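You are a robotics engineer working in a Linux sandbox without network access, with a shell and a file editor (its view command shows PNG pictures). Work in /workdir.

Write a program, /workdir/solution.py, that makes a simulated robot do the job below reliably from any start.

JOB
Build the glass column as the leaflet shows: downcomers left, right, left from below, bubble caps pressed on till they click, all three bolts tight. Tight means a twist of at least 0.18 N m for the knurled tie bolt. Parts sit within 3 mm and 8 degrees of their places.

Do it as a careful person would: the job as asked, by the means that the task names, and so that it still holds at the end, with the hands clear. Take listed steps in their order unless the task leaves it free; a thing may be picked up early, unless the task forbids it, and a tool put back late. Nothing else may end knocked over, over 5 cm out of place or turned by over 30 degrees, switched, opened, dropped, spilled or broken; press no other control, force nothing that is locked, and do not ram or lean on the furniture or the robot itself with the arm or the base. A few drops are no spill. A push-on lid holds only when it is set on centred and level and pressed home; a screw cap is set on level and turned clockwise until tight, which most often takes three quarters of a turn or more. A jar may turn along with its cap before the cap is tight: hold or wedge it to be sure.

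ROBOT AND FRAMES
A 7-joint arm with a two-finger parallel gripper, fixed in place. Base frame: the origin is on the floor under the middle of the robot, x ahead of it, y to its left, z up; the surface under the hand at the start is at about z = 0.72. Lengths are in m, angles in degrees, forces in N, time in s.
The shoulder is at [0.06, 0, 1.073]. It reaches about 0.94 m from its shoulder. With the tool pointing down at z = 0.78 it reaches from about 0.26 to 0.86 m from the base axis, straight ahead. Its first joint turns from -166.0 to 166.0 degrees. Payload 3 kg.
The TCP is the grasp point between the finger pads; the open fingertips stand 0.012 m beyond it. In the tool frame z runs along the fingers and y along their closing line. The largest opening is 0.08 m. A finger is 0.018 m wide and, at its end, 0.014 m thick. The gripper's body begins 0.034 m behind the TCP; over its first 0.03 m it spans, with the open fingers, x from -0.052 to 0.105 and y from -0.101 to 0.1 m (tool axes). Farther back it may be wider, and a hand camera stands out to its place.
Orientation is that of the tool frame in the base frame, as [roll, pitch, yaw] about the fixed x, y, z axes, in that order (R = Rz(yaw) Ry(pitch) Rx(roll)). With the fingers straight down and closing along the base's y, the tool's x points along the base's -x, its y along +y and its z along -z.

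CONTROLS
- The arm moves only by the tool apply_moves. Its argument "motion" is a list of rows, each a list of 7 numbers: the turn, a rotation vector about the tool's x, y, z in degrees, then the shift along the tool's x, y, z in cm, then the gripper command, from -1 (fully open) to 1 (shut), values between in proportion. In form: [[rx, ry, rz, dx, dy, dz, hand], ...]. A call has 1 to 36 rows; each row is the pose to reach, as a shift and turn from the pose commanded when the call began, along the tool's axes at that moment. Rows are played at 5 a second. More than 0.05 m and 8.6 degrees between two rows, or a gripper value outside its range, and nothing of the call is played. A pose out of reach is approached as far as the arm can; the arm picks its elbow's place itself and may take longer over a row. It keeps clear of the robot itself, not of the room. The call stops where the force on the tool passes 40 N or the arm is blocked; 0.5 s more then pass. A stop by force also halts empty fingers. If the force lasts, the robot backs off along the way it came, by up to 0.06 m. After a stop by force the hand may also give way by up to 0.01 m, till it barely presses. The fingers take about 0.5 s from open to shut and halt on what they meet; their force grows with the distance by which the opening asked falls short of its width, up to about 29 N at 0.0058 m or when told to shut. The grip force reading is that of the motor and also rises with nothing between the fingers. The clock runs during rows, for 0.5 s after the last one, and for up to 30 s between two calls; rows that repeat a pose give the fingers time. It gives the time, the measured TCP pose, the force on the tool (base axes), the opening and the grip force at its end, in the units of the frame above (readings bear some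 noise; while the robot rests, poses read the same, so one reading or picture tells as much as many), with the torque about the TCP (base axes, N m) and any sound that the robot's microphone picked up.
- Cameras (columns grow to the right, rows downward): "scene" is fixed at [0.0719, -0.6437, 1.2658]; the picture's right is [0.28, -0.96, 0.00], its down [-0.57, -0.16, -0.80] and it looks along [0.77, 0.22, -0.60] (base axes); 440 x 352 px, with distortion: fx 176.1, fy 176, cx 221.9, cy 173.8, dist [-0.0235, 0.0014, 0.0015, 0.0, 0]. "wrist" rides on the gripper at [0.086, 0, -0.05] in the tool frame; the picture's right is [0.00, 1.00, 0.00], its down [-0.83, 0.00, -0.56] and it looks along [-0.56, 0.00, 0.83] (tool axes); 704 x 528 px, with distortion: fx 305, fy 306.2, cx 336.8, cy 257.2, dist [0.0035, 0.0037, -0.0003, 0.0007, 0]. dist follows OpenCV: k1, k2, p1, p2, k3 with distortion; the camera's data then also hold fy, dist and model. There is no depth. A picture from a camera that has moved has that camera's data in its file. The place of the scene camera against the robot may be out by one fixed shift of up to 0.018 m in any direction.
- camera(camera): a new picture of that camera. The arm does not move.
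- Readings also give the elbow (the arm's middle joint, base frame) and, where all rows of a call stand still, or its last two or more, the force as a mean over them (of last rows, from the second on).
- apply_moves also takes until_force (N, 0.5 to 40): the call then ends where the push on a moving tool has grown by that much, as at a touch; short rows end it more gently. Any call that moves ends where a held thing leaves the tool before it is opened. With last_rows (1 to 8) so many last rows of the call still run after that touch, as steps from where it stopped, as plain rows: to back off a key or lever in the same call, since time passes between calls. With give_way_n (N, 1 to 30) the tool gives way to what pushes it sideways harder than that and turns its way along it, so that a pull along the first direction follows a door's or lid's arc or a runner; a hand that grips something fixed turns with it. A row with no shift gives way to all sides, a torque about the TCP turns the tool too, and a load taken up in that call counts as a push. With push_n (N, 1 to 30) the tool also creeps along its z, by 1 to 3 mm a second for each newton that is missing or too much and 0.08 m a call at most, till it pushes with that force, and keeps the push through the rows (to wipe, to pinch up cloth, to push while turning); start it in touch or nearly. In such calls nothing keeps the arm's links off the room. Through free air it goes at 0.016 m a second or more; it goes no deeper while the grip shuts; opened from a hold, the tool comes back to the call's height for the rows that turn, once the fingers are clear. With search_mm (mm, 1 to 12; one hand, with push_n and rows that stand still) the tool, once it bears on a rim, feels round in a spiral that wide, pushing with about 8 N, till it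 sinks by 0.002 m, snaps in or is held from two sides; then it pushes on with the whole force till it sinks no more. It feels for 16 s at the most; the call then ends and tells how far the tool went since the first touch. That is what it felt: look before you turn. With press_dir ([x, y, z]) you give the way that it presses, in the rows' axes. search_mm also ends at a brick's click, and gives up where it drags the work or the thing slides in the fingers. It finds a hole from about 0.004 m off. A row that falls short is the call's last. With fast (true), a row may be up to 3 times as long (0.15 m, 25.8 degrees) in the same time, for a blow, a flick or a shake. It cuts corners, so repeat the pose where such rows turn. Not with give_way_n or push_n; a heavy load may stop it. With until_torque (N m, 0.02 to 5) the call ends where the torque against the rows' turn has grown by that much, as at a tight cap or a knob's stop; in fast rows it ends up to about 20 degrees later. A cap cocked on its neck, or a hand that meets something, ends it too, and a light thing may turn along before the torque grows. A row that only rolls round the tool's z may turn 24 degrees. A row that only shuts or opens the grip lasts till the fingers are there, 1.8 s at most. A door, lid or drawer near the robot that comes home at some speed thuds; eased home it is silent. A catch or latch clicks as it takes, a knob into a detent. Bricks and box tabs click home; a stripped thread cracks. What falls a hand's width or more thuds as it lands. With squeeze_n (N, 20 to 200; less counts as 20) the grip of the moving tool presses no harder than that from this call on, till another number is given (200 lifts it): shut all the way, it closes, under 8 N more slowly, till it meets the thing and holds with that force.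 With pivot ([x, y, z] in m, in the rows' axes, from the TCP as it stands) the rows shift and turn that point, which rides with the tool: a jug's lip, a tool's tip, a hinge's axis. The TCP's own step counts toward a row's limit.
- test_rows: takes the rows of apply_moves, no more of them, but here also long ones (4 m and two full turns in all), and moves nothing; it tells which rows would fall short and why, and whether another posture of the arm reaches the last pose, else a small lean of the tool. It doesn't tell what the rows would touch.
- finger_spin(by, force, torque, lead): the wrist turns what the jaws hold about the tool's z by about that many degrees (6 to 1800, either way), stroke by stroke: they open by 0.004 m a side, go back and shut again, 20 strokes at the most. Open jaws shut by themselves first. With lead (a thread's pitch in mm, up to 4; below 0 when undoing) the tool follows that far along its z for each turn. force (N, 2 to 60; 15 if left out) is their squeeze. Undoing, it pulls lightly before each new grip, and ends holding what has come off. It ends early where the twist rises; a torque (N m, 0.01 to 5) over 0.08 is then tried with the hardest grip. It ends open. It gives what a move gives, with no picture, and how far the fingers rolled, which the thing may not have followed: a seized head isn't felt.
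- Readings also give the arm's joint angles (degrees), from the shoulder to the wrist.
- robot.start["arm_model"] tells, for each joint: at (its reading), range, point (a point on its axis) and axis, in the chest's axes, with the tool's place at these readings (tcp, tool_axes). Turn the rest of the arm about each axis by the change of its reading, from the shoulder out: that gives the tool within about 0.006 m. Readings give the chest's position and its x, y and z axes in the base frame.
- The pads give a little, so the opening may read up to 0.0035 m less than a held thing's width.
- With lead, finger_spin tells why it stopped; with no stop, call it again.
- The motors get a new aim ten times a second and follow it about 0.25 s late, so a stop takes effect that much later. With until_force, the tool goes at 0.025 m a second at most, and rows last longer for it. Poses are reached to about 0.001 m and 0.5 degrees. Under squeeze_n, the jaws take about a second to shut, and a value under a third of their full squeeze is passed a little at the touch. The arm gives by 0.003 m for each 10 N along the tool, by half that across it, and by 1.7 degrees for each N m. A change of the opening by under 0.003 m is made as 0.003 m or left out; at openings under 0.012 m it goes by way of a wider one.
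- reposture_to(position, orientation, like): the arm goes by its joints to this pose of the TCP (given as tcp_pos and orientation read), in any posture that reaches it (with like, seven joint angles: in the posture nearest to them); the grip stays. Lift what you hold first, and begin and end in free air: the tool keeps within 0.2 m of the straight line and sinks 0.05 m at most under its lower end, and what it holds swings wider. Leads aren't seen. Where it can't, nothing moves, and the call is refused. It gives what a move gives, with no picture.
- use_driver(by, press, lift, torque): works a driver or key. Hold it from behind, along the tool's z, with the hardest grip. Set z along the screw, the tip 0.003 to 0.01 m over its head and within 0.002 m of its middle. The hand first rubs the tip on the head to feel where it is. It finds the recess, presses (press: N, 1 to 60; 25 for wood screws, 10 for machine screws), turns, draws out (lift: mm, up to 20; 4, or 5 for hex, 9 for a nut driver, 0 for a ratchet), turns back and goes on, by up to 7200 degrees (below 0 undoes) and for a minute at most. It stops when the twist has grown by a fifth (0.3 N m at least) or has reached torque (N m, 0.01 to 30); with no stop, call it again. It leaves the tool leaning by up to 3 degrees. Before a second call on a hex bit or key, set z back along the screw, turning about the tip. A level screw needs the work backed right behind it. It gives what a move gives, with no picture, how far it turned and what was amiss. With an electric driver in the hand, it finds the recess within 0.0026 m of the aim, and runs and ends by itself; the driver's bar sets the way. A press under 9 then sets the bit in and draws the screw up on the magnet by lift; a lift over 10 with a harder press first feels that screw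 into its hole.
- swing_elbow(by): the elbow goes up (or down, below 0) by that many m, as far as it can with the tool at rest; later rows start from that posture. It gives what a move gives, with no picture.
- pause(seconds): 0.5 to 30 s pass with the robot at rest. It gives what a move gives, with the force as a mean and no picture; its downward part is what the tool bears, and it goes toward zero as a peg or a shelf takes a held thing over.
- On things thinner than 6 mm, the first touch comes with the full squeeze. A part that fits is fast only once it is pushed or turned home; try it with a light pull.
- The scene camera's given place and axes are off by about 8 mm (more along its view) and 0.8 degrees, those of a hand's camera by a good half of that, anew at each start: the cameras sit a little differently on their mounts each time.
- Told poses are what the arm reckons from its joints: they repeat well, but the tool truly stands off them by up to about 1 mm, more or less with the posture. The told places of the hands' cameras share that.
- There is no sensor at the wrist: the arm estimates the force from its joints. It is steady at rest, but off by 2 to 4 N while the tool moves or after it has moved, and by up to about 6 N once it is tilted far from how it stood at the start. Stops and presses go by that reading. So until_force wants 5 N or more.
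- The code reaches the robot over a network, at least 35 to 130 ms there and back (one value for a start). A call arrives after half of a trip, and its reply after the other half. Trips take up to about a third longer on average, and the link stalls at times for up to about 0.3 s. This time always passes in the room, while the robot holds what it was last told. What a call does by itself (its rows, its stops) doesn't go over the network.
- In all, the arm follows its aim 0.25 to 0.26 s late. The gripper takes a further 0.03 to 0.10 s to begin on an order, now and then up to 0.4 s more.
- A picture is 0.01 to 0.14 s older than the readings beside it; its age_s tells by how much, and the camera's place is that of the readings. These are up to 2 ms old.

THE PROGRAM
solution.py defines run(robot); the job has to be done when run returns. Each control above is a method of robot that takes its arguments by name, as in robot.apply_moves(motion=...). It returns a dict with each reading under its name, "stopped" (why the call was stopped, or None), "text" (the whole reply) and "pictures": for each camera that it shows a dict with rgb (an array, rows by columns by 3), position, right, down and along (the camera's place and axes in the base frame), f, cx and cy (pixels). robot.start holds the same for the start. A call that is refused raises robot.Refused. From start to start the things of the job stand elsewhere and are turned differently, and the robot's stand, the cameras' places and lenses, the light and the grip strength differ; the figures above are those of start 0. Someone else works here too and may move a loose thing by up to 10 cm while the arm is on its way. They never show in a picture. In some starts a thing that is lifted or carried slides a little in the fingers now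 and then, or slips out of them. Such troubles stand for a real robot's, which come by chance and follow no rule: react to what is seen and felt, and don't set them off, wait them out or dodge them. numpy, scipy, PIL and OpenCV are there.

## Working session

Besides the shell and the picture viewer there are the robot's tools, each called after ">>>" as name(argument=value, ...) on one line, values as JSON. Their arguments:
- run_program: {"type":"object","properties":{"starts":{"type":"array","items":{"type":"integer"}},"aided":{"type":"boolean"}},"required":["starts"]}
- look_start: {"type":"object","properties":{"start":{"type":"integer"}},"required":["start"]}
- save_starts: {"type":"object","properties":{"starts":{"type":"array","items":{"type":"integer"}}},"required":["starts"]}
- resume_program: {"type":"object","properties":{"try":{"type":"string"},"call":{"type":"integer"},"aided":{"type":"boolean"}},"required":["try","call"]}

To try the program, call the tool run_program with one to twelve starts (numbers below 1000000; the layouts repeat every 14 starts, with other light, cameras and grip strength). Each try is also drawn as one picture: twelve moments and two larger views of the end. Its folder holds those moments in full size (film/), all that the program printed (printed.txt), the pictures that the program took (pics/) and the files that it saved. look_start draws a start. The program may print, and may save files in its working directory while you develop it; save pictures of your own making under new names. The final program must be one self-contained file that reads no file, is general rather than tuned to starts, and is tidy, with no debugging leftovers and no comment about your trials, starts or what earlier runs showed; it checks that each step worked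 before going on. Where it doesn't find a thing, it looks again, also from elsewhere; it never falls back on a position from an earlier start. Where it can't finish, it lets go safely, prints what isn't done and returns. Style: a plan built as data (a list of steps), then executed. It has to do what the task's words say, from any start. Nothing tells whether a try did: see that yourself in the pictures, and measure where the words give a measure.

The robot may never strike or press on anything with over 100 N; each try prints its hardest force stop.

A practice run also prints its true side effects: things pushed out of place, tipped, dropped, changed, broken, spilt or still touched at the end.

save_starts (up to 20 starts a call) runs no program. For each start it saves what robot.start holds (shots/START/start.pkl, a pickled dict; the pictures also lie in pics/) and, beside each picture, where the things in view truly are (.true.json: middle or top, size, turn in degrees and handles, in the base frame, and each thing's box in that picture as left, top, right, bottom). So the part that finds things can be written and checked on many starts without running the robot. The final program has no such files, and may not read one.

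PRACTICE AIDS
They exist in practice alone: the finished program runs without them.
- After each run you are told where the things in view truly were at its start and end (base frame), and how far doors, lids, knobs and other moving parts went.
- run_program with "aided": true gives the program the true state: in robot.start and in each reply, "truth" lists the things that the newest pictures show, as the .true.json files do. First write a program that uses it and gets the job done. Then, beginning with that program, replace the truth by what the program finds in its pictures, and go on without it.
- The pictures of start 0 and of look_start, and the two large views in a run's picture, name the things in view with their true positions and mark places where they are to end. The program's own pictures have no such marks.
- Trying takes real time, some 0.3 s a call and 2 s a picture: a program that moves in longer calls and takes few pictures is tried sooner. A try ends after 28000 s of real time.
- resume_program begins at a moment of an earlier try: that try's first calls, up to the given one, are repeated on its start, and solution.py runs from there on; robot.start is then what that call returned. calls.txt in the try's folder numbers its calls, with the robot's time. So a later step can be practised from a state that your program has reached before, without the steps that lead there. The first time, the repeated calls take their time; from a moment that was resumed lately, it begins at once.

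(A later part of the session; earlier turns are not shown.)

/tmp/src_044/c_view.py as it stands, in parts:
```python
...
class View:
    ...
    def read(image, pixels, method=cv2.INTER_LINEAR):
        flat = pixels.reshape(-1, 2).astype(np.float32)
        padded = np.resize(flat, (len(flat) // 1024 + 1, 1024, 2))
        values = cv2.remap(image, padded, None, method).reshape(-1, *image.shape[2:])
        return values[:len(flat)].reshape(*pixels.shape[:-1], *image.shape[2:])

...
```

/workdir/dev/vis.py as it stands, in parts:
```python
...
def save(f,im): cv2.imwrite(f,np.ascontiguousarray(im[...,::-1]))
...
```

```bash
cd /workdir; sed -n 965,1451p solution.py
```

```text
STACKED = (GLASS, PLATE, FLANGE)
CALIBRATION_VIEWS = [  # (x, y, z) from the foot, heading, lean
    ((0.02, 0, 0.1), 0, 0), ((0, -0.02, 0.1), -80, 0), ((0, 0.02, 0.1), 90, 0), ((0, 0.02, 0.1), 90, -25)]
SURVEY_VIEWS = ([((0.04, y, 0.25), 160, -15) for y in (0.0, -0.28, 0.3)]
                + [((-0.04, y, 0.24), 0, -15) for y in (0.36, 0.18, 0.0, -0.16, -0.32)]
                + [((0.07, y, 0.28), 0, 0) for y in (-0.33, -0.2)])
PITCH = 0.001
FREE_TURN, FULL_TURN = 2080, 2180  # degrees that a bolt turns with its knob clear of the flange, and in all
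TWIST = 0.26  # N m
EARLY = 0.007  # a part that was picked up lying is let go this far above its seat
IN_GRIP = [0.1, 0.1, 0.3, 0, 0, 0]  # how far a held part may be off a guess (mm, degrees)
NUDGES = [(0, 0), (0, 0), (1.3, 0), (-1.3, 0)]  # mm along the tool's x and y


@dataclass(frozen=True)
class Seat:
    """Where a part belongs: on which other, where on that (mm), how far it goes in (mm), how it is turned."""
    name: str
    shape: Shape
    on: str
    offset: tuple
    depth: float
    yaw: float = 0.0


class Builder:
    def __init__(self, robot):
        self.arm, self.board = Arm(robot), None
        self.built, self.loose = {}, []
        self.turned, self.unscrewed = Counter(), {}  # for each bolt: how far it has been turned; how high it stood before
        self.held, self.taken_from = None, None  # the part in the tool's frame; where it was, and the tool's pose there
        self.surveys, self.in_doubt = 0, False

    # ---- looking

    def things(self, but=None):
        return [thing for thing in [*self.built.values(), *self.loose] if thing is not but]

    def missing(self, shape):
        return max(STOCK[shape] - sum(thing.shape is shape for thing in self.things()), 0)

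    def room(self, but=None):
        return Room(self.arm, self.board, self.things(but))

    def viewpoint(self, frame, place, heading, lean):
        pose = Pose(np.array(place), attitude(heading, lean)).carried_by(frame)
        while self.arm.stretch(pose) > 0.97:
            pose = pose.shifted(0.01 * unit(level(self.arm.shoulder - pose.at)))
        return pose

    def look_from(self, *viewpoint):
        self.arm.raise_elbow()
        self.arm.go(self.viewpoint(*viewpoint))
        return self.arm.look()

    def find_board(self):
        arm = self.arm
        foot, height = find_foot(arm.look()), max(arm.aim.at[2], TABLE + 0.33)
        for heading in (0, -40, 40, -75, 75):
            if not foot:
                arm.go(Pose(level(arm.shoulder + 0.45 * toward(heading), height), attitude(heading)))
                foot = find_foot(arm.look())
        if foot:
            arm.go(Pose(level(foot.point(x=-0.05), height), attitude(foot.yaw)))
            arm.square_up()
            overview = self.look_from(foot, (-0.02, 0, 0.2), 0, 0)
            foot = find_foot(overview)
        if not foot:
            raise Trouble("the foot is nowhere to be seen")
        arm.mount, foot = calibrate([overview] + [self.look_from(foot, *view) for view in CALIBRATION_VIEWS], foot)
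        if foot.score < 0.6:
            raise Trouble("the views of the foot don't agree")
        self.board, self.built = Board(foot), {"foot": foot}

    def follow_foot(self, views):
        """If the kit has been pushed, moves what is known of it along."""
        foot = self.built["foot"]
        seen = locate(views_of(views, foot.top, 5), foot, [5, 5, 0, 0, 0, 2], 25, others=self.things(foot))
        if seen.score > FOOT.evident and norm(seen.at - foot.at) > 0.002:
            self.board = Board(self.board.frame.seen_from(foot).carried_by(seen))
            self.built = {name: thing.seen_from(foot).carried_by(seen) for name, thing in self.built.items()}

    def take_stock(self, views):
        """Lists the loose parts. Tells whether all are there."""
        built = [replace(thing, shape=plain(FOOT)) if thing.shape is FOOT else thing for thing in self.built.values()]
        self.loose = [thing for thing in self.loose if self.board.lift(thing) > LOW]
        for shape in filter(self.missing, STOCK):
            self.loose += find(views, self.board, shape, self.missing(shape), built + self.loose)
        return not any(map(self.missing, STOCK))

    def survey(self):
        """Looks the whole board over, and again from elsewhere if a part is missing."""
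        views = []
        self.travel(self.viewpoint(self.board.frame, *SURVEY_VIEWS[0]))
        self.arm.opening = WIDE
        for _ in range(2):
            frame = self.board.frame.shifted(0.04 * min(self.surveys, 1) * toward(137 * self.surveys))
            self.surveys += 1
            views += [self.look_from(frame, *view) for view in SURVEY_VIEWS]
            self.follow_foot(views)
            if self.take_stock(views):
                break
        self.in_doubt = False

    def at_rest(self, thing):
        """A thing with the tilt that follows from what it stands on; None if only the pictures can tell."""
        if thing.shape is BOLT:
            holes = [holder.at for holder in self.board.holders_of[BOLT]] + [self.thread(lobe) for lobe in LOBES]
            for hole in holes:
                if norm(level(hole - thing.top)) < 0.008:
                    thing = thing.pointed(thing.top - hole)
                    return thing.settled(BOLT.upright) or thing
        if thing.shape is CAP and not thing.fallen:
            for peg in self.board.holders_of[CAP]:
                if 0.004 < norm(level(thing.middle - peg.at)) < 0.0125:
                    return thing.pointed(3 * UP + unit(level(thing.middle - peg.at)))
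        return thing.settled(thing.shape.upright)

    def thread(self, lobe):
        """Where a bolt meets its thread in the foot."""
        return self.built["foot"].point(lobe[0] * MM, lobe[1] * MM, 0.0133)

    def measure(self, views, thing):
        """A thing's pose from close views."""
        others, shape = self.board.holders + self.things(thing), thing.shape
        guess = replace(thing, shape=plain(shape)) if shape.period == 360 else thing
        fits = [locate(views, guess, [2, 2, 2, 2, 2, 2], pivot=guess.handle, others=others), recognise(views, guess, others)]
        if shape is FLANGE:
            fits.append(recognise(views, best_turn(views, fits[-1], 3), others))
        fitted = max(fits, key=lambda fitted: fitted.score)
        if shape is CAP:
            fitted = right_way_round(views, fitted, others)
        if shape.period == 360:
            fitted = best_turn(views, replace(fitted, shape=shape), 1, others)
        settled = self.at_rest(fitted)
        lean = 0 if settled else 3
        return locate(views, settled or fitted, [2, 2, 2, lean, lean, 3], pivot=fitted.handle, others=others)

    def make_out(self, views, thing):
        """A loose thing's pose from close views; if they bear it out poorly, it may lie in another way than it seemed to."""
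        seen = self.measure(views, thing)
        if seen.score < 0.6 and thing.shape.tilts and self.board.lift(thing) < LOW:
            others = self.board.holders + self.things()
            fits = [tilted_at(views[::-1], self.board, thing.shape, thing.middle, tilt, others) for tilt in thing.shape.tilts]
            other = self.measure(views, max(fits, key=lambda fit: fit.score))
            if other.score > max(seen.score + 0.15, 0.55):
                return other
        return seen

    def examine(self, thing, grasp):
        """Looks closely at a loose thing, ending above the pose to grasp it; returns it as it is now."""
        self.arm.opening = max(open_for(thing, grasp), 0.04)
        near = grasp.raised(0.035)
        self.travel(self.room(thing).second_view(near, self.arm.opening))
        views = [self.arm.look()]
        self.arm.go(near)
        views.append(self.arm.look())
        self.loose.remove(thing)
        seen = self.make_out(views, thing)
        if seen.score < 0.4 or self.board.lift(seen) < -0.006:
            raise Trouble(f"the {thing.shape.name} is no longer where it was")
        self.loose.append(seen)
        return seen

    def hover_over(self, thing):
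        self.travel(Pose(thing.top + 0.04 * UP, attitude(self.built["foot"].yaw)))

    def look_twice(self):
        """Two views, from different sides, of what is under the hand."""
        self.arm.opening = max(self.arm.opening, 0.04)
        view = self.arm.look()
        self.arm.go(self.room().second_view(self.arm.aim, self.arm.opening))
        return [self.arm.look(), view]

    def search_on(self, top, shape):
        """If a part of a shape is missing, looks for it on the top of the column."""
        if self.missing(shape):
            ledge = Board(replace(self.built["foot"], at=top.point(z=(top.shape.face[2] - 2) * MM)))
            self.hover_over(top.raised(0.03))
            found = find(self.look_twice(), ledge, shape, 1, [])
            self.loose += [thing for thing in found if norm(level(thing.middle - top.at)) < top.shape.radius + 0.005]

    def review(self, name):
        """Looks again at a part of the column that may have shifted."""
        thing = self.built[name]
        self.hover_over(thing)
        seen = self.measure(self.look_twice(), thing)
        if seen.score > 0.5 and 0.001 < norm(seen.at - thing.at) < 0.005:
            self.built[name] = thing.shifted(level(seen.at - thing.at))

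    # ---- handling

    def travel(self, pose):
        self.arm.raise_elbow()
        self.arm.go(*self.room().route(self.arm.aim, pose, max(self.arm.opening, self.arm.width), self.held))

    def in_hand(self):
        return self.held.carried_by(self.arm.pose)

    def holds(self):
        return self.held is not None and abs(self.arm.width + 0.001 - grip_width(self.in_hand(), self.arm.pose)) < 0.003

    def take(self, thing, grasp):
        arm = self.arm
        arm.opening = open_for(thing, grasp)
        arm.go(*self.room(thing).route(arm.aim, grasp.raised(0.03), arm.width))
        if not arm.feel(grasp, 0.005):
            raise Trouble(f"the fingers met something above the {thing.shape.name}")
        self.loose.remove(thing)
        held = thing.seen_from(Pose(arm.pose.at, grasp.axes))
        self.held, self.taken_from = held.shifted(held.middle * [0, -1, 0]), (thing, grasp)
        arm.grip(SHUT)
        if not self.holds():
            raise Trouble(f"the fingers did not close on the {thing.shape.name}")
        arm.go(arm.aim.raised(0.05 if thing.shape is BOLT else 0.025), step=0.012)
        self.check_hold()

    def check_hold(self):
        """Looks at how the part sits in the fingers now: it may have slid down, and a hanging downcomer may have swung."""
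        if not self.holds():
            raise Trouble(f"the {self.held.shape.name} has left the fingers")
        view, thing = self.arm.look(), self.in_hand()
        changes = [(thing.raised(-drop * MM), 0.1) for drop in np.arange(1.2, 10, 1.2)]
        if thing.shape is DOWNCOMER and self.held.tilt > 150:
            changes += [(thing.turned(rot(sign * angle * view.pose.axes[:, 1]), view.pose.point(z=PAD)), 0.02 * angle)
                        for sign, angle in product((-1, 1), range(4, 21))]
        most = locate([view], thing, IN_GRIP).score
        for guess, doubt in changes:
            seen = locate([view], guess, IN_GRIP)
            if seen.score > max(most + doubt, 0.45):
                most, self.held = seen.score - doubt, guess.raised(seen.at[2] - guess.at[2]).seen_from(view.pose)

    def pose_for(self, goal, like):
        """The tool's pose, close to a given one, that brings the held part to a goal."""
        pose = like.turned(turn_onto(self.held.carried_by(like).axes[:, 2], goal.axes[:, 2]), like.at)
        return pose.shifted(goal.at - self.held.carried_by(pose).at)

    def insert(self, goal, like, depth, slack):
        """Lowers the held part by depth into its place, to within slack; where it meets a rim, it tries beside."""
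        arm, out = self.arm, UP if goal.tilt > 10 else goal.axes[:, 2]
        self.travel(self.pose_for(goal, like).shifted(out * (depth + 0.015)))
        for nudge in NUDGES:
            self.check_hold()
            home = self.pose_for(goal.shifted(like.axes @ [*nudge, 0] * MM), like)
            arm.come_down(home.shifted(out * (depth + 0.005)), self.held.at)
            unloaded = arm.force
            if depth < 0.03 or (arm.feel(home.shifted(out * (depth - 0.008))) and arm.feel(home.shifted(out * 0.006), 0.02)):
                arm.feel(home.raised(-0.001))
            short = arm.pose.at[2] - home.at[2]
            arm.relax(unloaded)
            if short < slack and self.holds():
                return
            arm.go(home.shifted(out * (depth + 0.015)), step=0.015)
        raise Trouble(f"the {goal.shape.name} does not go into its place")

    def true_up(self, goal):
        """Takes up the play of a part that is seated and still held: a bolt goes upright, the column over the foot."""
        arm, axis = self.arm, goal.at if goal.shape is BOLT else self.built["foot"].at
        pose = arm.aim.turned(turn_onto(goal.axes[:, 2], UP), goal.at).shifted(level(axis - goal.at))
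        if norm(pose.at - arm.aim.at) > 0.0002:
            arm.feel(pose, 0.001)

    def press(self, cap):
        """Pushes on top of a cap with the fingertips, harder and harder until it has clicked."""
        arm = self.arm
        room, poses = self.room(), [Pose(cap.top + 0.012 * UP, attitude(angle)) for angle in range(0, 360, 15)]
        start = min(poses, key=lambda pose: room.cost(pose, SHUT) + abs(arm.roll(pose) - arm.roll(arm.aim)) / 500)
        arm.opening = SHUT
        self.travel(start.raised(0.018))
        arm.feel(start.raised(-0.001))
        way = -UP - 0.2 * unit(level(start.at - arm.shoulder))  # the arm yields outward as it pushes
        for depth in np.arange(0.003, 0.011, 0.0015):
            if -0.002 < arm.pose.at[2] - start.at[2] < 0.005 and (depth < 0.007 or not arm.heard_click()):
                arm.play(arm.between(arm.aim, start.shifted(way * depth), 0.0015))
        there = arm.pose.at[2] - start.at[2] > -0.002
        arm.go(start.raised(0.002), step=0.004)
        arm.go(start.raised(0.03))
        if not arm.heard_click():
            self.loose += [cap] * bool(there)
            raise Trouble("the cap has not clicked" if there else "the cap is not on its riser")

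    def release(self):
        thing, self.held = self.in_hand(), None
        self.arm.grip(open_for(thing, self.arm.pose))
        self.arm.go(self.arm.aim.raised(0.035), step=0.015)

    def set_down(self, place, like):
        self.insert(place, like, 0.045 if place.shape is BOLT else 0.016, 0.004)
        self.loose.append(self.in_hand())
        self.release()

    def way(self, thing, goal):
        """Where a thing goes next, and the tool's poses to take it and put it there; None if the hand can't get at it.

        A thing that lies awkwardly is first laid down in the open.
        """
        room, places = self.room(thing), [goal]
        if thing.fallen:
            goal = goal.raised(EARLY)
            places = chain([goal], (place for place in room.free_places(thing) if place.tilt > 100 or room.transfer(place, goal)))
        for place in places:
            if poses := room.transfer(thing, place):
                return place, *poses
        return None

    def fetch(self, goal):
        """Takes the handiest part for a goal. Returns where to let go of it, and the tool's pose there."""
        for _ in range(4):
            things = [thing for thing in self.loose if thing.shape is goal.shape]
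            things.sort(key=lambda thing: norm(level(thing.at - goal.at)))
            if not things:
                raise Trouble(f"no {goal.shape.name} is to be seen")
            thing, way = next(((thing, way) for thing in things if (way := self.way(thing, goal))), (None, None))
            if not way:
                break
            thing = self.examine(thing, way[1])
            if way := self.way(thing, goal):
                place, grasp, like = way
                self.take(thing, grasp)
                if not place.fallen:
                    return place, like
                self.set_down(place, like)
        raise Trouble(f"the hand can't get at the {goal.shape.name}")

    def recover(self):
        """Frees the hand after a trouble: a part that it still holds goes back where it was."""
        self.in_doubt = True
        for action in (lambda: self.holds() and self.set_down(*self.taken_from), lambda: self.held and self.release()):
            try:
                action()
            except (Trouble, self.arm.robot.Refused) as trouble:
                print(f"  {trouble}")

    # ---- the steps

    def goal(self, seat):
        foot, under = self.built["foot"], self.built[seat.on]
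        at = under.at + yawed(under.yaw) @ seat.offset * MM
        if seat.shape in STACKED:
            astray = level(at - foot.at)
            at = at - unit(astray) * min(norm(astray), 0.0005)
        if seat.shape is BOLT:
            tip = self.thread(seat.offset)
            return Thing(BOLT, tip, turn_onto(UP, at - tip))
        return Thing(seat.shape, at, yawed(foot.yaw + seat.yaw if seat.shape.period else under.yaw))

    def fit(self, seat):
        """Puts a part in its place and checks that it sits there."""
        if self.in_doubt:
            self.survey()
            if seat.on != "foot":
                self.search_on(self.built[seat.on], seat.shape)
                self.review(seat.on)
        arm, goal = self.arm, self.goal(seat)
        place, like = self.fetch(goal)
        arm.heard, slack = "", 0.005 if seat.shape in (CAP, DOWNCOMER, THERMOMETER) else 0.0018
        try:
            self.insert(place, like, seat.depth * MM - norm(place.at - goal.at), slack)
            if seat.shape in (*STACKED, BOLT):
                self.true_up(goal)
        except Trouble as trouble:
            if self.holds() or norm(level(arm.pose.at - goal.at)) > 0.06:
                raise
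            print(f"  {trouble}")
        let_go = self.in_hand()
        self.release()
        if seat.shape is CAP:
            self.press(goal)
            self.built[seat.name] = goal
            return
        astray = norm(let_go.at - goal.at) > 0.003
        if astray:
            self.hover_over(goal)
        seen = self.measure(self.look_twice(), goal)
        if seen.score < 0.4 or seen.middle[2] < goal.middle[2] - 0.008:
            raise Trouble(f"the {seat.shape.name} is not to be seen in its place")
        if norm(seen.middle - goal.middle) > 0.003 or seen.tilt > 5 or abs(wrap(seen.yaw - goal.yaw, seat.shape.period or 1)) > 3.5:
            self.loose.append(seen)
            raise Trouble(f"the {seat.shape.name} does not sit as it should")
        if seat.shape is GLASS and not astray:
            seen = replace(goal, at=(let_go.at + seen.at) / 2)
        if seat.shape is BOLT and seen.tilt > 0.5:  # the fingers will stand it upright as they turn it
            seen = Thing(BOLT, goal.at)
        self.built[seat.name] = seen.raised(goal.at[2] - seen.at[2])

    def stroke(self, name, angle, pace):
        """Turns the fingers clockwise on a bolt's knob, by pace degrees a row. Tells whether they met the twist of a tight bolt."""
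        arm, bolt = self.arm, self.built[name]
        knob = bolt.top - UP * PITCH * min(self.turned[name], FULL_TURN) / 360
        start = Pose(knob + 0.002 * UP, attitude(bearing(bolt.at - arm.shoulder) + 45 + angle / 2))
        arm.opening = opening = open_for(bolt, start)
        if norm(arm.aim.at - start.at) > 0.005:
            self.travel(start.raised(0.025))
            if not arm.feel(start, 0.005):
                raise Trouble(f"the fingers met something above {name}")
        else:
            arm.play(arm.between(arm.aim, start, turn=23) + [start], fast=True)
        arm.grip(SHUT, squeeze_n=35)
        if abs(arm.width - 0.025) > 0.003:
            arm.grip(opening)
            raise Trouble(f"the fingers did not close on {name}")
        end = start.spun(angle).raised(-PITCH * angle / 360)
        tight = not arm.play(arm.between(arm.aim, end, turn=pace) + [end], fast=pace > 8, until_torque=TWIST)
        self.turned[name] += arm.roll(start) - arm.roll(arm.pose)
        if tight and self.turned[name] > FREE_TURN:  # on, until the fingers slip
            arm.play(arm.between(arm.aim, arm.aim.spun(20), turn=7))
        arm.grip(opening)
        return tight

    def knob_height(self, name):
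        """Touches the top of a bolt's knob with the fingertips and returns the height of the tool there."""
        arm, bolt = self.arm, self.built[name]
        above = Pose(bolt.top + 0.024 * UP, attitude(bearing(bolt.at - arm.shoulder) + 135))
        self.travel(above)
        arm.grip(SHUT)
        missed = arm.feel(above.raised(-0.026), 0.0015)
        height = arm.pose.at[2]
        arm.go(above, step=0.01)
        if missed:
            raise Trouble(f"the fingers did not meet {name}")
        return height

    def run_down(self, name):
        """Screws a bolt in until its knob is just clear of the flange, and feels whether it has sunk that far."""
        if name not in self.unscrewed:
            self.unscrewed[name] = self.knob_height(name)
        for _ in range(16):
            if self.turned[name] < FREE_TURN - 20:
                angle = min(FREE_TURN - self.turned[name], 262)
                self.stroke(name, angle, max(float(angle) / 11.5, 8))
        gained = (self.unscrewed[name] - self.knob_height(name)) / PITCH * 360
        if gained < FREE_TURN - 300:
            self.turned[name] = max(gained, 0)
            raise Trouble(f"{name} has not gone down as far as it was turned")

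    def tighten(self, names):
        """Tightens the bolts in turn, a little at a time so that the flange stays level, until each has stayed tight."""
        stops = Counter()
        for _ in range(24):
            stops.update(name for name in names if self.stroke(name, 45, 6))
            if all(stops[name] >= 6 for name in names):
                break
        else:
            raise Trouble("the bolts do not get tight")
        self.review("flange")


def make_plan():
    """The leaflet's steps as (what it is, the builder's method, its arguments)."""
    seats, under, offset = [], "foot", (0, 0, 20)
    for tier, side in enumerate((90, -90, 90), 1):
        seats += [Seat(f"glass {tier}", GLASS, under, offset, 5),
                  Seat(f"plate {tier}", PLATE, f"glass {tier}", (0, 0, 29), 5, side),
                  Seat(f"downcomer {tier}", DOWNCOMER, f"plate {tier}", (DOWNCOMER_OFFSET, 0, -8), 16),
                  Seat(f"cap {tier}", CAP, f"plate {tier}", (0, 0, 8), 14)]
        under, offset = f"plate {tier}", (0, 0, 8)
    bolts = [Seat(f"bolt {k}", BOLT, "flange", (x, y, 10), 156) for k, (x, y, _) in enumerate(LOBES, 1)]
    seats += [Seat("glass 4", GLASS, under, offset, 5), Seat("flange", FLANGE, "glass 4", (0, 0, 29), 5), *bolts]
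    thermometer = Seat("thermometer", THERMOMETER, "flange", (0, 0, 17), 19, 123)
    return [("find the foot", Builder.find_board, ()),
            ("find the parts", Builder.survey, ()),
            *[(f"fit {seat.name}", Builder.fit, (seat,)) for seat in seats],
            *[(f"screw {bolt.name} in", Builder.run_down, (bolt.name,)) for bolt in bolts],
            ("tighten the bolts", Builder.tighten, ([bolt.name for bolt in bolts],)),
            ("fit the thermometer", Builder.fit, (thermometer,))]


def attempt(builder, step, tries=6):
    """Does a step, afresh after each trouble. Tells whether it worked."""
    title, method, arguments = step
    for _ in range(tries):
        print(title)
        try:
            method(builder, *arguments)
            return True
        except (Trouble, builder.arm.robot.Refused) as trouble:
            print(f"  {trouble}")
            builder.recover()
    return False


def run(robot):
    builder, plan = Builder(robot), make_plan()
    while plan and attempt(builder, plan[0]):
        plan.pop(0)
    builder.arm.play(builder.arm.between(builder.arm.aim, builder.arm.aim.raised(0.08)))
    print("not done: " + ", ".join(title for title, _, _ in plan) if plan else "the column is built")
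```

```bash
cd /workdir; python - <<'E'
import re
for s in (231,232,222):
    rows=[l.split() for l in open(f'runs/045_start{s}/calls.txt')]
    t=[float(r[1]) for r in rows]; k=[r[3] for r in rows]
    print('==',s, 'extra text:', [r for r in rows if len(r)>4][:5])
    # runs of >=4 short apply_moves in the first 330 calls
    line=[]
    for i in range(1,330):
        line.append(f"{i+1}:{'C' if k[i]=='camera' else '' if k[i]=='apply_moves' else k[i]}{t[i]-t[i-1]:.1f}")
    # print stretches without camera >= 11 calls
    i=0
    while i<len(line):
        j=i
        while j<len(line) and ':C' not in line[j]: j+=1
        if j-i>=11: print(' '.join(line[i:j]))
        i=j+1
E
ls runs/045_start225/pics | head -3; ls runs/045_start225/pics | wc -l; ls runs/045_start237/pics | wc -l
```

```text
== 231 extra text: []
104:1.0 105:3.0 106:0.9 107:1.2 108:1.3 109:1.4 110:2.8 111:0.9 112:1.0 113:1.0 114:0.9 115:1.4 116:0.9 117:3.0
185:1.0 186:2.9 187:1.4 188:1.3 189:1.4 190:2.8 191:0.9 192:1.0 193:0.9 194:1.4 195:1.0 196:3.6
261:1.0 262:1.4 263:1.3 264:3.0 265:1.1 266:1.4 267:1.4 268:2.7 269:1.0 270:0.9 271:1.0 272:1.4 273:0.9 274:5.9
== 232 extra text: []
108:1.0 109:3.0 110:1.0 111:1.1 112:1.4 113:1.6 114:2.9 115:1.0 116:1.0 117:0.9 118:1.0 119:1.0 120:1.4 121:1.0 122:3.1
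190:1.0 191:3.0 192:1.1 193:1.2 194:1.4 195:1.4 196:2.8 197:1.0 198:1.0 199:0.9 200:1.0 201:1.0 202:1.4 203:1.0 204:3.7
274:1.1 275:2.9 276:1.0 277:1.2 278:1.4 279:1.4 280:2.8 281:1.0 282:0.9 283:1.0 284:1.0 285:1.0 286:1.4 287:1.0 288:3.9
== 222 extra text: []
105:1.0 106:2.9 107:1.0 108:1.3 109:1.4 110:2.8 111:0.9 112:1.0 113:0.9 114:1.4 115:0.9 116:3.0
183:1.0 184:2.9 185:1.0 186:1.1 187:1.4 188:1.4 189:2.7 190:1.0 191:0.9 192:1.0 193:1.3 194:1.0 195:3.5
264:1.0 265:1.4 266:1.3 267:3.0 268:0.9 269:1.0 270:1.4 271:1.5 272:2.7 273:1.0 274:0.9 275:1.0 276:0.9 277:1.0 278:1.3 279:1.0 280:4.1
000_scene.json
000_scene.png
000_wrist.json
242
280
```

```bash
cd /workdir; cmp solution.py /tmp/solution_044.py && cat > solution.py <<'E'
def run(robot):
    print({k: robot.start.get(k) for k in ("time_s", "tcp_pos", "wrist_force", "width", "stopped", "heard")})
E
ls runs/045_start225/pics | sed -n 1,14p; grep -n camera runs/045_start225/calls.txt | awk '{printf "%s(%s) ", $1, $2}' | sed 's/[0-9]*://g'; echo; echo; grep -n camera runs/045_start237/calls.txt | awk '{printf "%s(%s) ", $1, $2}' | sed 's/[0-9]*://g'
```

```text
000_scene.json
000_scene.png
000_wrist.json
000_wrist.png
001_wrist.json
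001_wrist.png
006_wrist.json
006_wrist.png
008_wrist.json
008_wrist.png
011_wrist.json
011_wrist.png
015_wrist.json
015_wrist.png
1(0.1) 5(7.7) 7(11.1) 9(14.1) 12(19.8) 14(21.4) 17(26.8) 19(29.1) 21(32.9) 24(39.1) 26(41.0) 28(42.8) 30(44.4) 33(47.0) 36(49.6) 38(51.2) 40(66.1) 42(67.3) 47(73.6) 49(76.9) 54(82.3) 56(83.5) 58(87.1) 60(88.3) 65(94.8) 68(101.2) 75(109.0) 77(110.2) 79(115.8) 81(117.0) 86(123.3) 88(126.3) 93(133.2) 95(134.3) 97(142.5) 99(143.7) 105(161.4) 107(166.4) 123(189.6) 125(191.0) 130(197.2) 132(200.7) 137(206.2) 139(207.4) 141(210.0) 143(211.2) 148(217.7) 151(224.4) 156(229.9) 158(231.1) 161(237.8) 163(239.0) 168(245.5) 170(248.9) 176(256.7) 178(257.9) 180(262.9) 182(264.1) 187(272.1) 189(276.1) 204(298.0) 206(299.1) 211(305.3) 213(309.6) 220(317.4) 222(318.6) 225(322.9) 227(324.3) 232(330.9) 237(338.8) 239(340.1) 241(344.0) 243(345.2) 248(351.2) 250(355.3) 256(363.1) 258(364.4) 260(373.6) 262(375.0) 267(387.4) 269(392.5) 284(415.6) 286(416.8) 291(423.1) 293(427.6) 299(434.0) 301(435.2) 303(439.1) 305(440.3) 310(446.7) 312(450.4) 317(455.9) 319(457.1) 321(459.9) 323(461.1) 328(467.6) 330(470.5) 338(484.8) 340(486.0) 342(488.6) 344(489.8) 349(496.3) 351(500.7) 360(516.1) 362(517.4) 364(521.3) 366(522.5) 371(529.0) 373(532.7) 381(547.1) 383(548.3) 748(1160.7) 750(1161.9) 752(1166.2) 754(1167.4) 759(1173.9) 761(1177.0) 768(1186.5) 770(1187.7) 

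1(0.1) 4(5.7) 6(8.7) 8(11.9) 11(17.9) 13(19.7) 16(25.4) 18(28.0) 20(32.7) 23(39.9) 25(41.9) 27(43.9) 29(45.9) 31(47.9) 33(49.5) 35(51.3) 37(67.3) 39(68.8) 44(75.5) 46(78.8) 51(84.6) 53(86.0) 55(88.8) 57(90.3) 62(97.5) 65(104.3) 73(114.0) 75(115.5) 79(123.1) 81(124.6) 86(131.5) 88(134.7) 93(142.3) 95(143.8) 97(147.6) 99(149.0) 104(157.1) 106(159.9) 120(181.7) 122(183.1) 127(190.5) 129(194.3) 135(201.2) 137(202.8) 139(205.7) 141(207.1) 146(214.2) 149(221.3) 154(227.3) 156(228.7) 158(234.9) 160(236.3) 165(243.3) 167(246.8) 172(254.2) 174(255.8) 176(260.5) 178(261.9) 183(271.1) 185(275.0) 199(296.7) 201(298.1) 206(304.9) 208(309.2) 215(317.4) 217(318.8) 219(322.5) 221(324.0) 226(330.9) 228(334.1) 234(341.2) 236(342.6) 238(346.6) 240(348.1) 245(355.0) 247(359.2) 252(366.4) 254(367.9) 257(373.2) 259(376.0) 261(380.1) 264(386.6) 266(388.6) 268(390.6) 270(392.4) 272(394.4) 274(396.0) 276(398.0) 278(407.2) 280(408.6) 282(413.6) 284(415.0) 289(422.4) 291(424.2) 298(434.6) 300(436.1) 302(440.9) 304(442.3) 309(451.0) 311(454.9) 326(479.9) 328(481.3) 333(488.4) 335(495.4) 341(502.8) 343(504.3) 345(508.5) 347(509.9) 352(516.9) 354(521.0) 359(527.0) 361(528.4) 363(531.4) 365(532.8) 370(539.9) 372(543.0) 381(560.4) 383(561.8) 385(564.6) 387(566.1) 392(573.2) 394(577.8) 402(593.0) 404(594.4) 406(598.3) 408(599.7) 413(606.9) 415(610.8) 422(625.1) 424(626.5) 758(1232.3) 760(1233.7) 762(1238.7) 764(1240.1) 769(1247.2) 772(1255.4) 779(1265.7) 781(1267.1) 
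```

>>> resume_program(try="045_start232", call=201)

```text
start 232: the program ran to its end; ended at 282 s after 0 calls; force stops 0; side effects: flute cap is still touched; picture: runs/046_start232/film.png
truly, at the start (base frame, m): sight glass middle [0.806, -0.276, 0.749], turned -135.0 degrees; bubble plate middle [0.672, -0.417, 0.75], turned 45.0 degrees; brass downcomer middle [0.322, -0.52, 0.75], turned -135.0 degrees; sight glass middle [0.739, -0.343, 0.749], turned -135.0 degrees; bubble plate middle [0.608, -0.354, 0.75], turned -135.0 degrees; brass downcomer middle [0.283, -0.559, 0.75], turned -135.0 degrees; sight glass middle [0.73, -0.183, 0.749], turned 35.0 degrees; bubble plate middle [0.544, -0.29, 0.75], turned 45.0 degrees; brass downcomer middle [0.244, -0.598, 0.75], turned -135.0 degrees; sight glass middle [0.637, -0.248, 0.749], turned 7.0 degrees; three-lobed head flange middle [0.221, -0.695, 0.757], turned -135.0 degrees; dial thermometer middle [0.573, -0.512, 0.751], turned 47.0 degrees; bubble cap middle [0.372, -0.547, 0.741], turned -47.0 degrees; bubble cap middle [0.325, -0.601, 0.741], turned -135.0 degrees; bubble cap middle [0.279, -0.615, 0.741], turned 69.0 degrees; knurled tie bolt middle [0.438, -0.651, 0.821], turned -135.0 degrees
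truly, at the end (base frame, m): sight glass middle [0.806, -0.276, 0.749], turned -135.0 degrees; bubble plate middle [0.672, -0.417, 0.75], turned 45.0 degrees; sight glass middle [0.46, -0.446, 0.806], turned -165.0 degrees; bubble plate middle [0.46, -0.446, 0.792], turned 45.0 degrees; brass downcomer middle [0.446, -0.46, 0.826], turned -121.0 degrees; sight glass middle [0.73, -0.183, 0.749], turned 35.0 degrees; bubble plate middle [0.459, -0.447, 0.829], turned -136.0 degrees; sight glass middle [0.46, -0.446, 0.769], turned -8.0 degrees; three-lobed head flange middle [0.221, -0.695, 0.757], turned -135.0 degrees; dial thermometer middle [0.573, -0.512, 0.751], turned 47.0 degrees; bubble cap middle [0.459, -0.447, 0.835], turned -76.0 degrees; bubble cap middle [0.279, -0.615, 0.741], turned 69.0 degrees; knurled tie bolt middle [0.438, -0.651, 0.821], turned -135.0 degrees; knurled tie bolt middle [0.378, -0.711, 0.821], turned -135.0 degrees; knurled tie bolt middle [0.318, -0.771, 0.821], turned -135.0 degrees; column foot middle [0.463, -0.449, 0.744], turned -135.0 degrees
{'time_s': 281.6, 'tcp_pos': [0.4594, -0.4458, 0.8559], 'wrist_force': [-0.7, 0.1, 18.0], 'width': 0.0, 'stopped': None, 'heard': 'snap'}
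```

```bash
cd /workdir; python - <<'E'
for s in (231,232,222):
    rows=[l.split() for l in open(f'runs/045_start{s}/calls.txt')]
    t=[float(r[1]) for r in rows]; k=[r[3] for r in rows]
    cams=[i for i in range(len(k)) if k[i]=='camera']
    a,b=max(zip(cams,cams[1:]),key=lambda p:p[1]-p[0])
    print('==',s,a+2,b)
    print(' '.join((f"[{i+1}]" if (i+1)%20==0 else '')+f"{t[i]-t[i-1]:.1f}" for i in range(a+1,b)))
E
python - <<'E'
import glob,os,json
from PIL import Image, ImageDraw
def sheet(run, lo, hi, out):
    fs=sorted(glob.glob(f'/workdir/runs/{run}/pics/*_wrist.png'))
    fs=[f for f in fs if lo<=int(os.path.basename(f).split('_')[0])<=hi]
    print([os.path.basename(f) for f in fs])
print(open('/workdir/runs/045_start225/pics/006_wrist.json').read()[:600])
sheet('045_start225',215,330,'')
E
```

```text
== 231 378 711
3.5 1.2 [380]3.0 1.2 2.3 2.0 1.2 2.5 2.8 1.1 1.8 1.9 1.2 1.8 1.9 1.2 1.7 2.0 1.1 1.8 2.3 1.2 [400]1.8 1.9 1.2 1.7 2.0 1.2 1.9 1.9 1.2 1.7 2.9 1.2 1.8 1.9 1.2 2.1 2.4 1.2 1.7 2.0 [420]1.1 1.9 1.9 1.2 1.9 1.8 1.1 2.0 2.6 1.1 4.8 2.4 1.1 4.0 1.2 2.1 1.0 3.0 1.2 2.4 [440]1.9 1.2 2.1 2.0 1.1 2.0 1.9 1.2 1.7 2.8 1.2 1.7 2.0 1.1 1.8 1.9 1.0 1.7 2.0 1.2 [460]2.5 2.0 1.5 1.8 1.9 1.2 1.7 1.1 1.0 2.0 0.9 1.2 1.7 2.0 1.1 1.8 2.0 1.1 1.9 1.9 [480]1.0 1.7 2.0 1.1 1.8 2.8 1.1 1.8 1.1 1.2 2.9 1.2 4.6 1.1 3.9 1.2 2.2 0.9 3.2 1.2 [500]2.3 2.0 1.1 1.8 2.0 1.1 1.8 1.9 1.2 2.1 2.0 1.1 1.8 2.0 1.1 2.2 2.3 1.2 1.7 2.0 [520]1.1 1.8 2.0 1.1 1.8 1.9 1.2 2.2 1.1 2.0 1.1 1.8 2.0 1.1 1.8 1.9 1.2 1.7 2.4 1.1 [540]1.8 2.0 1.1 2.7 1.9 1.2 1.9 1.2 1.1 4.0 1.2 4.9 1.2 3.8 1.2 3.4 1.9 1.2 2.3 1.2 [560]3.2 1.9 1.2 2.3 1.0 2.9 1.7 1.2 3.5 1.2 3.0 1.7 1.2 1.0 1.2 1.1 2.6 2.0 1.2 3.1 [580]1.0 2.8 1.7 1.2 1.6 1.1 1.2 2.8 1.7 1.2 2.3 1.1 1.2 3.4 1.9 1.2 1.7 1.2 1.1 2.4 [600]2.0 1.1 1.0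 1.2 0.9 2.4 1.7 1.2 1.4 1.1 1.2 2.9 1.8 1.2 0.8 1.2 1.1 2.2 2.0 1.1 [620]1.5 1.1 1.2 2.6 1.9 1.3 0.9 1.2 1.1 2.6 2.0 1.1 0.9 1.2 1.1 2.4 2.0 1.1 1.6 1.2 [640]1.1 2.6 1.9 1.2 1.2 1.1 1.2 2.8 1.9 1.2 0.8 1.2 1.1 2.4 1.8 1.1 1.0 1.2 1.1 2.4 [660]1.9 1.6 1.2 1.2 1.1 2.6 1.8 1.1 0.9 1.2 1.1 2.4 2.0 1.1 1.6 1.2 1.1 3.0 1.7 1.2 [680]2.8 0.9 3.2 1.9 1.2 3.1 1.0 2.8 1.7 1.2 0.9 1.1 1.2 2.4 1.7 1.2 1.5 1.2 1.1 2.8 [700]1.7 1.2 0.8 1.2 1.2 2.1 1.8 1.1 1.8 1.2 1.2 2.3
== 232 400 726
[400]4.0 1.2 3.1 1.2 2.4 1.9 1.2 1.9 2.8 1.2 2.0 1.9 1.2 1.8 2.0 1.2 1.7 2.0 1.2 1.9 [420]1.9 1.2 1.8 2.0 1.2 1.7 2.0 1.2 1.8 2.0 1.2 1.8 2.0 1.2 1.8 2.0 1.2 1.8 2.4 1.2 [440]1.8 2.0 1.1 1.8 2.8 1.0 2.0 1.8 1.1 2.0 1.8 1.0 4.8 2.4 1.2 3.9 1.2 2.2 1.0 2.8 [460]1.2 2.4 2.0 1.2 1.7 2.0 1.0 1.8 2.0 1.2 1.7 2.0 1.2 1.8 2.1 1.1 1.8 2.4 1.0 1.8 [480]1.9 1.6 1.8 2.0 1.2 1.7 2.0 1.2 1.8 2.0 1.1 1.8 2.0 1.6 1.7 2.0 1.2 1.9 2.0 1.2 [500]1.7 2.0 1.2 2.0 1.8 1.6 1.9 2.6 1.2 4.8 2.4 1.2 3.6 1.2 2.2 1.0 3.0 1.2 2.4 2.0 [520]1.1 1.8 2.0 1.0 1.8 2.0 1.1 1.8 2.0 1.2 1.8 2.1 1.1 1.8 2.0 1.2 1.8 1.9 1.2 1.8 [540]2.0 1.2 1.9 2.0 1.1 1.8 2.0 1.0 1.9 1.9 1.2 1.8 2.4 1.6 1.8 2.0 1.1 1.8 2.4 1.2 [560]2.0 1.7 1.2 2.1 2.6 1.2 4.8 2.4 1.2 3.7 1.1 3.2 2.0 1.2 2.4 1.2 3.2 1.8 1.1 3.6 [580]1.0 2.8 1.8 1.2 3.9 1.2 3.2 1.8 1.2 3.2 1.1 3.2 1.8 1.2 2.2 1.1 1.2 2.6 1.8 1.2 [600]1.9 1.2 1.2 2.8 2.0 1.1 3.2 1.6 3.2 1.8 1.2 1.7 1.2 1.0 2.8 1.8 1.1 0.9 1.2 1.2 [620]2.4 2.0 1.2 1.0 1.1 1.2 2.6 2.0 1.2 3.2 1.2 2.8 2.0 1.1 1.1 1.1 1.4 2.4 1.8 1.2 [640]1.0 1.2 1.2 2.5 1.8 1.2 2.8 1.2 2.8 1.9 1.2 1.3 1.2 1.1 2.8 2.0 2.0 1.2 1.4 1.9 [660]2.6 1.8 1.2 2.1 1.2 1.2 2.8 1.9 1.2 1.3 1.2 1.0 2.6 2.0 1.2 1.0 1.2 1.2 2.4 1.7 [680]1.2 1.0 1.1 1.4 2.4 2.0 1.2 1.3 1.2 1.2 2.6 1.7 1.2 1.0 1.2 1.0 2.6 1.8 1.2 0.9 [700]1.1 1.2 2.4 1.8 1.2 1.2 1.2 1.2 2.6 2.0 1.2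 1.0 1.2 1.2 2.4 1.7 1.2 0.9 1.2 1.0 [720]2.2 2.0 1.2 1.3 1.1 1.2 2.2
== 222 387 715
4.0 1.1 3.0 1.2 2.3 2.0 1.3 2.7 2.7 1.2 1.7 2.0 1.2 [400]2.0 2.4 1.1 1.8 1.9 1.2 1.7 2.0 1.1 1.8 1.9 1.4 1.7 2.4 1.1 1.8 2.0 1.3 2.6 2.3 [420]1.1 1.8 1.9 1.2 1.8 2.0 1.1 1.8 1.9 1.2 2.0 1.9 1.2 1.9 1.7 1.2 2.3 1.8 1.1 4.8 [440]2.4 1.7 3.7 1.2 2.1 1.0 2.9 1.2 2.3 2.0 1.3 1.8 1.9 1.2 1.9 1.9 1.4 1.7 2.0 1.1 [460]1.8 1.9 1.4 1.7 2.0 1.1 1.8 1.9 1.4 1.7 2.0 0.9 1.7 2.0 1.4 2.5 2.0 0.9 1.8 1.9 [480]1.2 1.7 2.0 0.9 1.7 2.0 1.3 2.2 2.0 0.9 2.0 1.7 1.3 2.0 2.1 1.0 4.8 2.3 1.8 3.5 [500]1.2 2.1 1.0 3.0 1.1 2.4 1.9 1.2 1.7 2.0 1.1 1.8 1.9 1.3 1.8 3.1 1.0 1.7 2.0 1.3 [520]1.8 1.9 1.2 1.7 2.0 1.4 2.2 2.9 1.0 1.9 1.8 1.3 1.8 1.9 1.2 1.7 1.9 1.4 1.9 2.8 [540]1.1 1.8 1.9 1.2 1.7 3.2 1.1 1.8 1.9 1.4 1.9 2.6 1.1 4.8 2.5 1.8 3.7 1.1 3.4 1.8 [560]1.3 2.4 1.1 3.2 1.7 1.4 2.7 1.2 2.8 1.7 1.4 2.7 1.2 3.1 2.0 1.3 2.3 1.2 0.9 3.4 [580]1.9 1.4 3.5 1.2 2.7 1.8 1.4 1.1 1.1 1.1 2.4 2.0 1.3 1.9 1.2 1.2 2.9 1.8 1.3 1.1 [600]1.1 1.2 2.3 1.8 1.3 2.7 1.1 1.2 3.0 2.0 1.7 0.9 1.2 1.1 2.4 1.9 1.4 0.9 1.1 1.2 [620]2.3 1.8 1.3 1.0 1.1 1.0 2.5 1.8 1.4 0.8 1.1 1.0 2.3 2.0 1.3 3.2 1.2 2.7 1.8 1.3 [640]1.2 1.2 1.2 2.3 1.9 1.1 0.8 1.1 1.0 2.4 1.7 1.4 2.2 1.1 1.2 2.7 1.8 1.4 1.1 1.2 [660]1.1 2.4 1.7 1.4 0.8 1.1 1.2 2.5 2.0 1.3 0.9 1.2 1.1 2.4 2.1 1.2 1.1 1.1 1.0 2.6 [680]1.9 1.4 0.8 1.2 1.1 2.6 1.9 1.2 0.9 1.2 1.1 2.4 1.7 1.2 1.1 1.1 1.2 2.3 2.0 1.3 [700]0.9 1.2 1.0 2.4 1.7 1.2 2.2 1.2 1.1 2.8 1.7 1.4 1.2 1.1 1.2 2.5
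{"position": [0.5235, 0.1093, 0.986], "right": [0.0012, 1.0, -0.0002], "down": [0.8274, -0.0008, 0.5617], "along": [0.5617, -0.0008, -0.8274], "f": 305.0, "cx": 336.8, "cy": 257.2, "fy": 306.2, "dist": [0.0035, 0.0037, -0.0003, 0.0007, 0], "model": "radial", "age_s": 0.023}
['218_wrist.png', '220_wrist.png', '236_wrist.png', '238_wrist.png', '244_wrist.png', '246_wrist.png', '253_wrist.png', '255_wrist.png', '259_wrist.png', '261_wrist.png', '266_wrist.png', '272_wrist.png', '274_wrist.png', '276_wrist.png', '278_wrist.png', '283_wrist.png', '285_wrist.png', '292_wrist.png', '294_wrist.png', '296_wrist.png', '298_wrist.png', '304_wrist.png', '306_wrist.png', '322_wrist.png', '324_wrist.png', '329_wrist.png']
```

>>> resume_program(try="045_start232", call=749)

```text
start 232: the program ran to its end; ended at 1174 s after 0 calls; force stops 1, the hardest at 40 N; side effects: none; picture: runs/047_start232/film.png
truly, at the start (base frame, m): sight glass middle [0.806, -0.276, 0.749], turned -135.0 degrees; bubble plate middle [0.672, -0.417, 0.75], turned 45.0 degrees; brass downcomer middle [0.322, -0.52, 0.75], turned -135.0 degrees; sight glass middle [0.739, -0.343, 0.749], turned -135.0 degrees; bubble plate middle [0.608, -0.354, 0.75], turned -135.0 degrees; brass downcomer middle [0.283, -0.559, 0.75], turned -135.0 degrees; sight glass middle [0.73, -0.183, 0.749], turned 35.0 degrees; bubble plate middle [0.544, -0.29, 0.75], turned 45.0 degrees; brass downcomer middle [0.244, -0.598, 0.75], turned -135.0 degrees; sight glass middle [0.637, -0.248, 0.749], turned 7.0 degrees; three-lobed head flange middle [0.221, -0.695, 0.757], turned -135.0 degrees; dial thermometer middle [0.573, -0.512, 0.751], turned 47.0 degrees; bubble cap middle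 [0.372, -0.547, 0.741], turned -47.0 degrees; bubble cap middle [0.325, -0.601, 0.741], turned -135.0 degrees; bubble cap middle [0.279, -0.615, 0.741], turned 69.0 degrees; knurled tie bolt middle [0.438, -0.651, 0.821], turned -135.0 degrees
truly, at the end (base frame, m): sight glass middle [0.476, -0.466, 0.88], turned -88.0 degrees; bubble plate middle [0.476, -0.466, 0.866], turned 48.0 degrees; sight glass middle [0.475, -0.467, 0.806], turned -162.0 degrees; bubble plate middle [0.476, -0.467, 0.792], turned 48.0 degrees; sight glass middle [0.475, -0.466, 0.843], turned -23.0 degrees; bubble plate middle [0.475, -0.467, 0.829], turned -132.0 degrees; sight glass middle [0.476, -0.466, 0.769], turned -5.0 degrees; three-lobed head flange middle [0.246, -0.76, 0.755], turned -134.0 degrees; dial thermometer middle [0.592, -0.527, 0.751], turned 50.0 degrees; bubble cap middle [0.476, -0.467, 0.873], turned -169.0 degrees; knurled tie bolt middle [0.466, -0.674, 0.821], turned -132.0 degrees; knurled tie bolt middle [0.41, -0.736, 0.821], turned -132.0 degrees; knurled tie bolt middle [0.354, -0.798, 0.821], turned -144.0 degrees
{'time_s': 1173.8, 'tcp_pos': [-0.1383, -0.7426, 0.966], 'wrist_force': [0.0, -0.5, 0.5], 'width': 0.0518, 'stopped': None, 'heard': None}
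```

```bash
cd /workdir; cat > /tmp/sheet2.py <<'E'
import glob,os,sys
from PIL import Image, ImageDraw
def pics(run):
    fs=sorted(glob.glob(f'/workdir/runs/{run}/pics/*_wrist.png'),key=lambda f:int(os.path.basename(f).split('_')[0]))[1:]
    calls=[int(l.split()[0]) for l in open(f'/workdir/runs/{run}/calls.txt') if 'camera' in l]
    print(run,len(fs),len(calls))
    return dict(zip(calls,fs))
items=[('045_start225',[227,232,237,239]),('045_start237',[247,252,254,298]),('045_start237',[300,309,311,326])]
W,H=440,330
im=Image.new('RGB',(4*W,len(items)*H))
for r,(run,cs) in enumerate(items):
    p=pics(run)
    for c,k in enumerate(cs):
        t=Image.open(p[k]).convert('RGB').crop((117,100,557,430))
        ImageDraw.Draw(t).text((4,4),f'{run[-3:]} call {k}',fill=(255,0,0))
        im.paste(t,(c*W,r*H))
im.save('/tmp/sheet2.png')
E
python /tmp/sheet2.py
```

```text
045_start225 119 119
045_start237 138 138
045_start237 138 138
```

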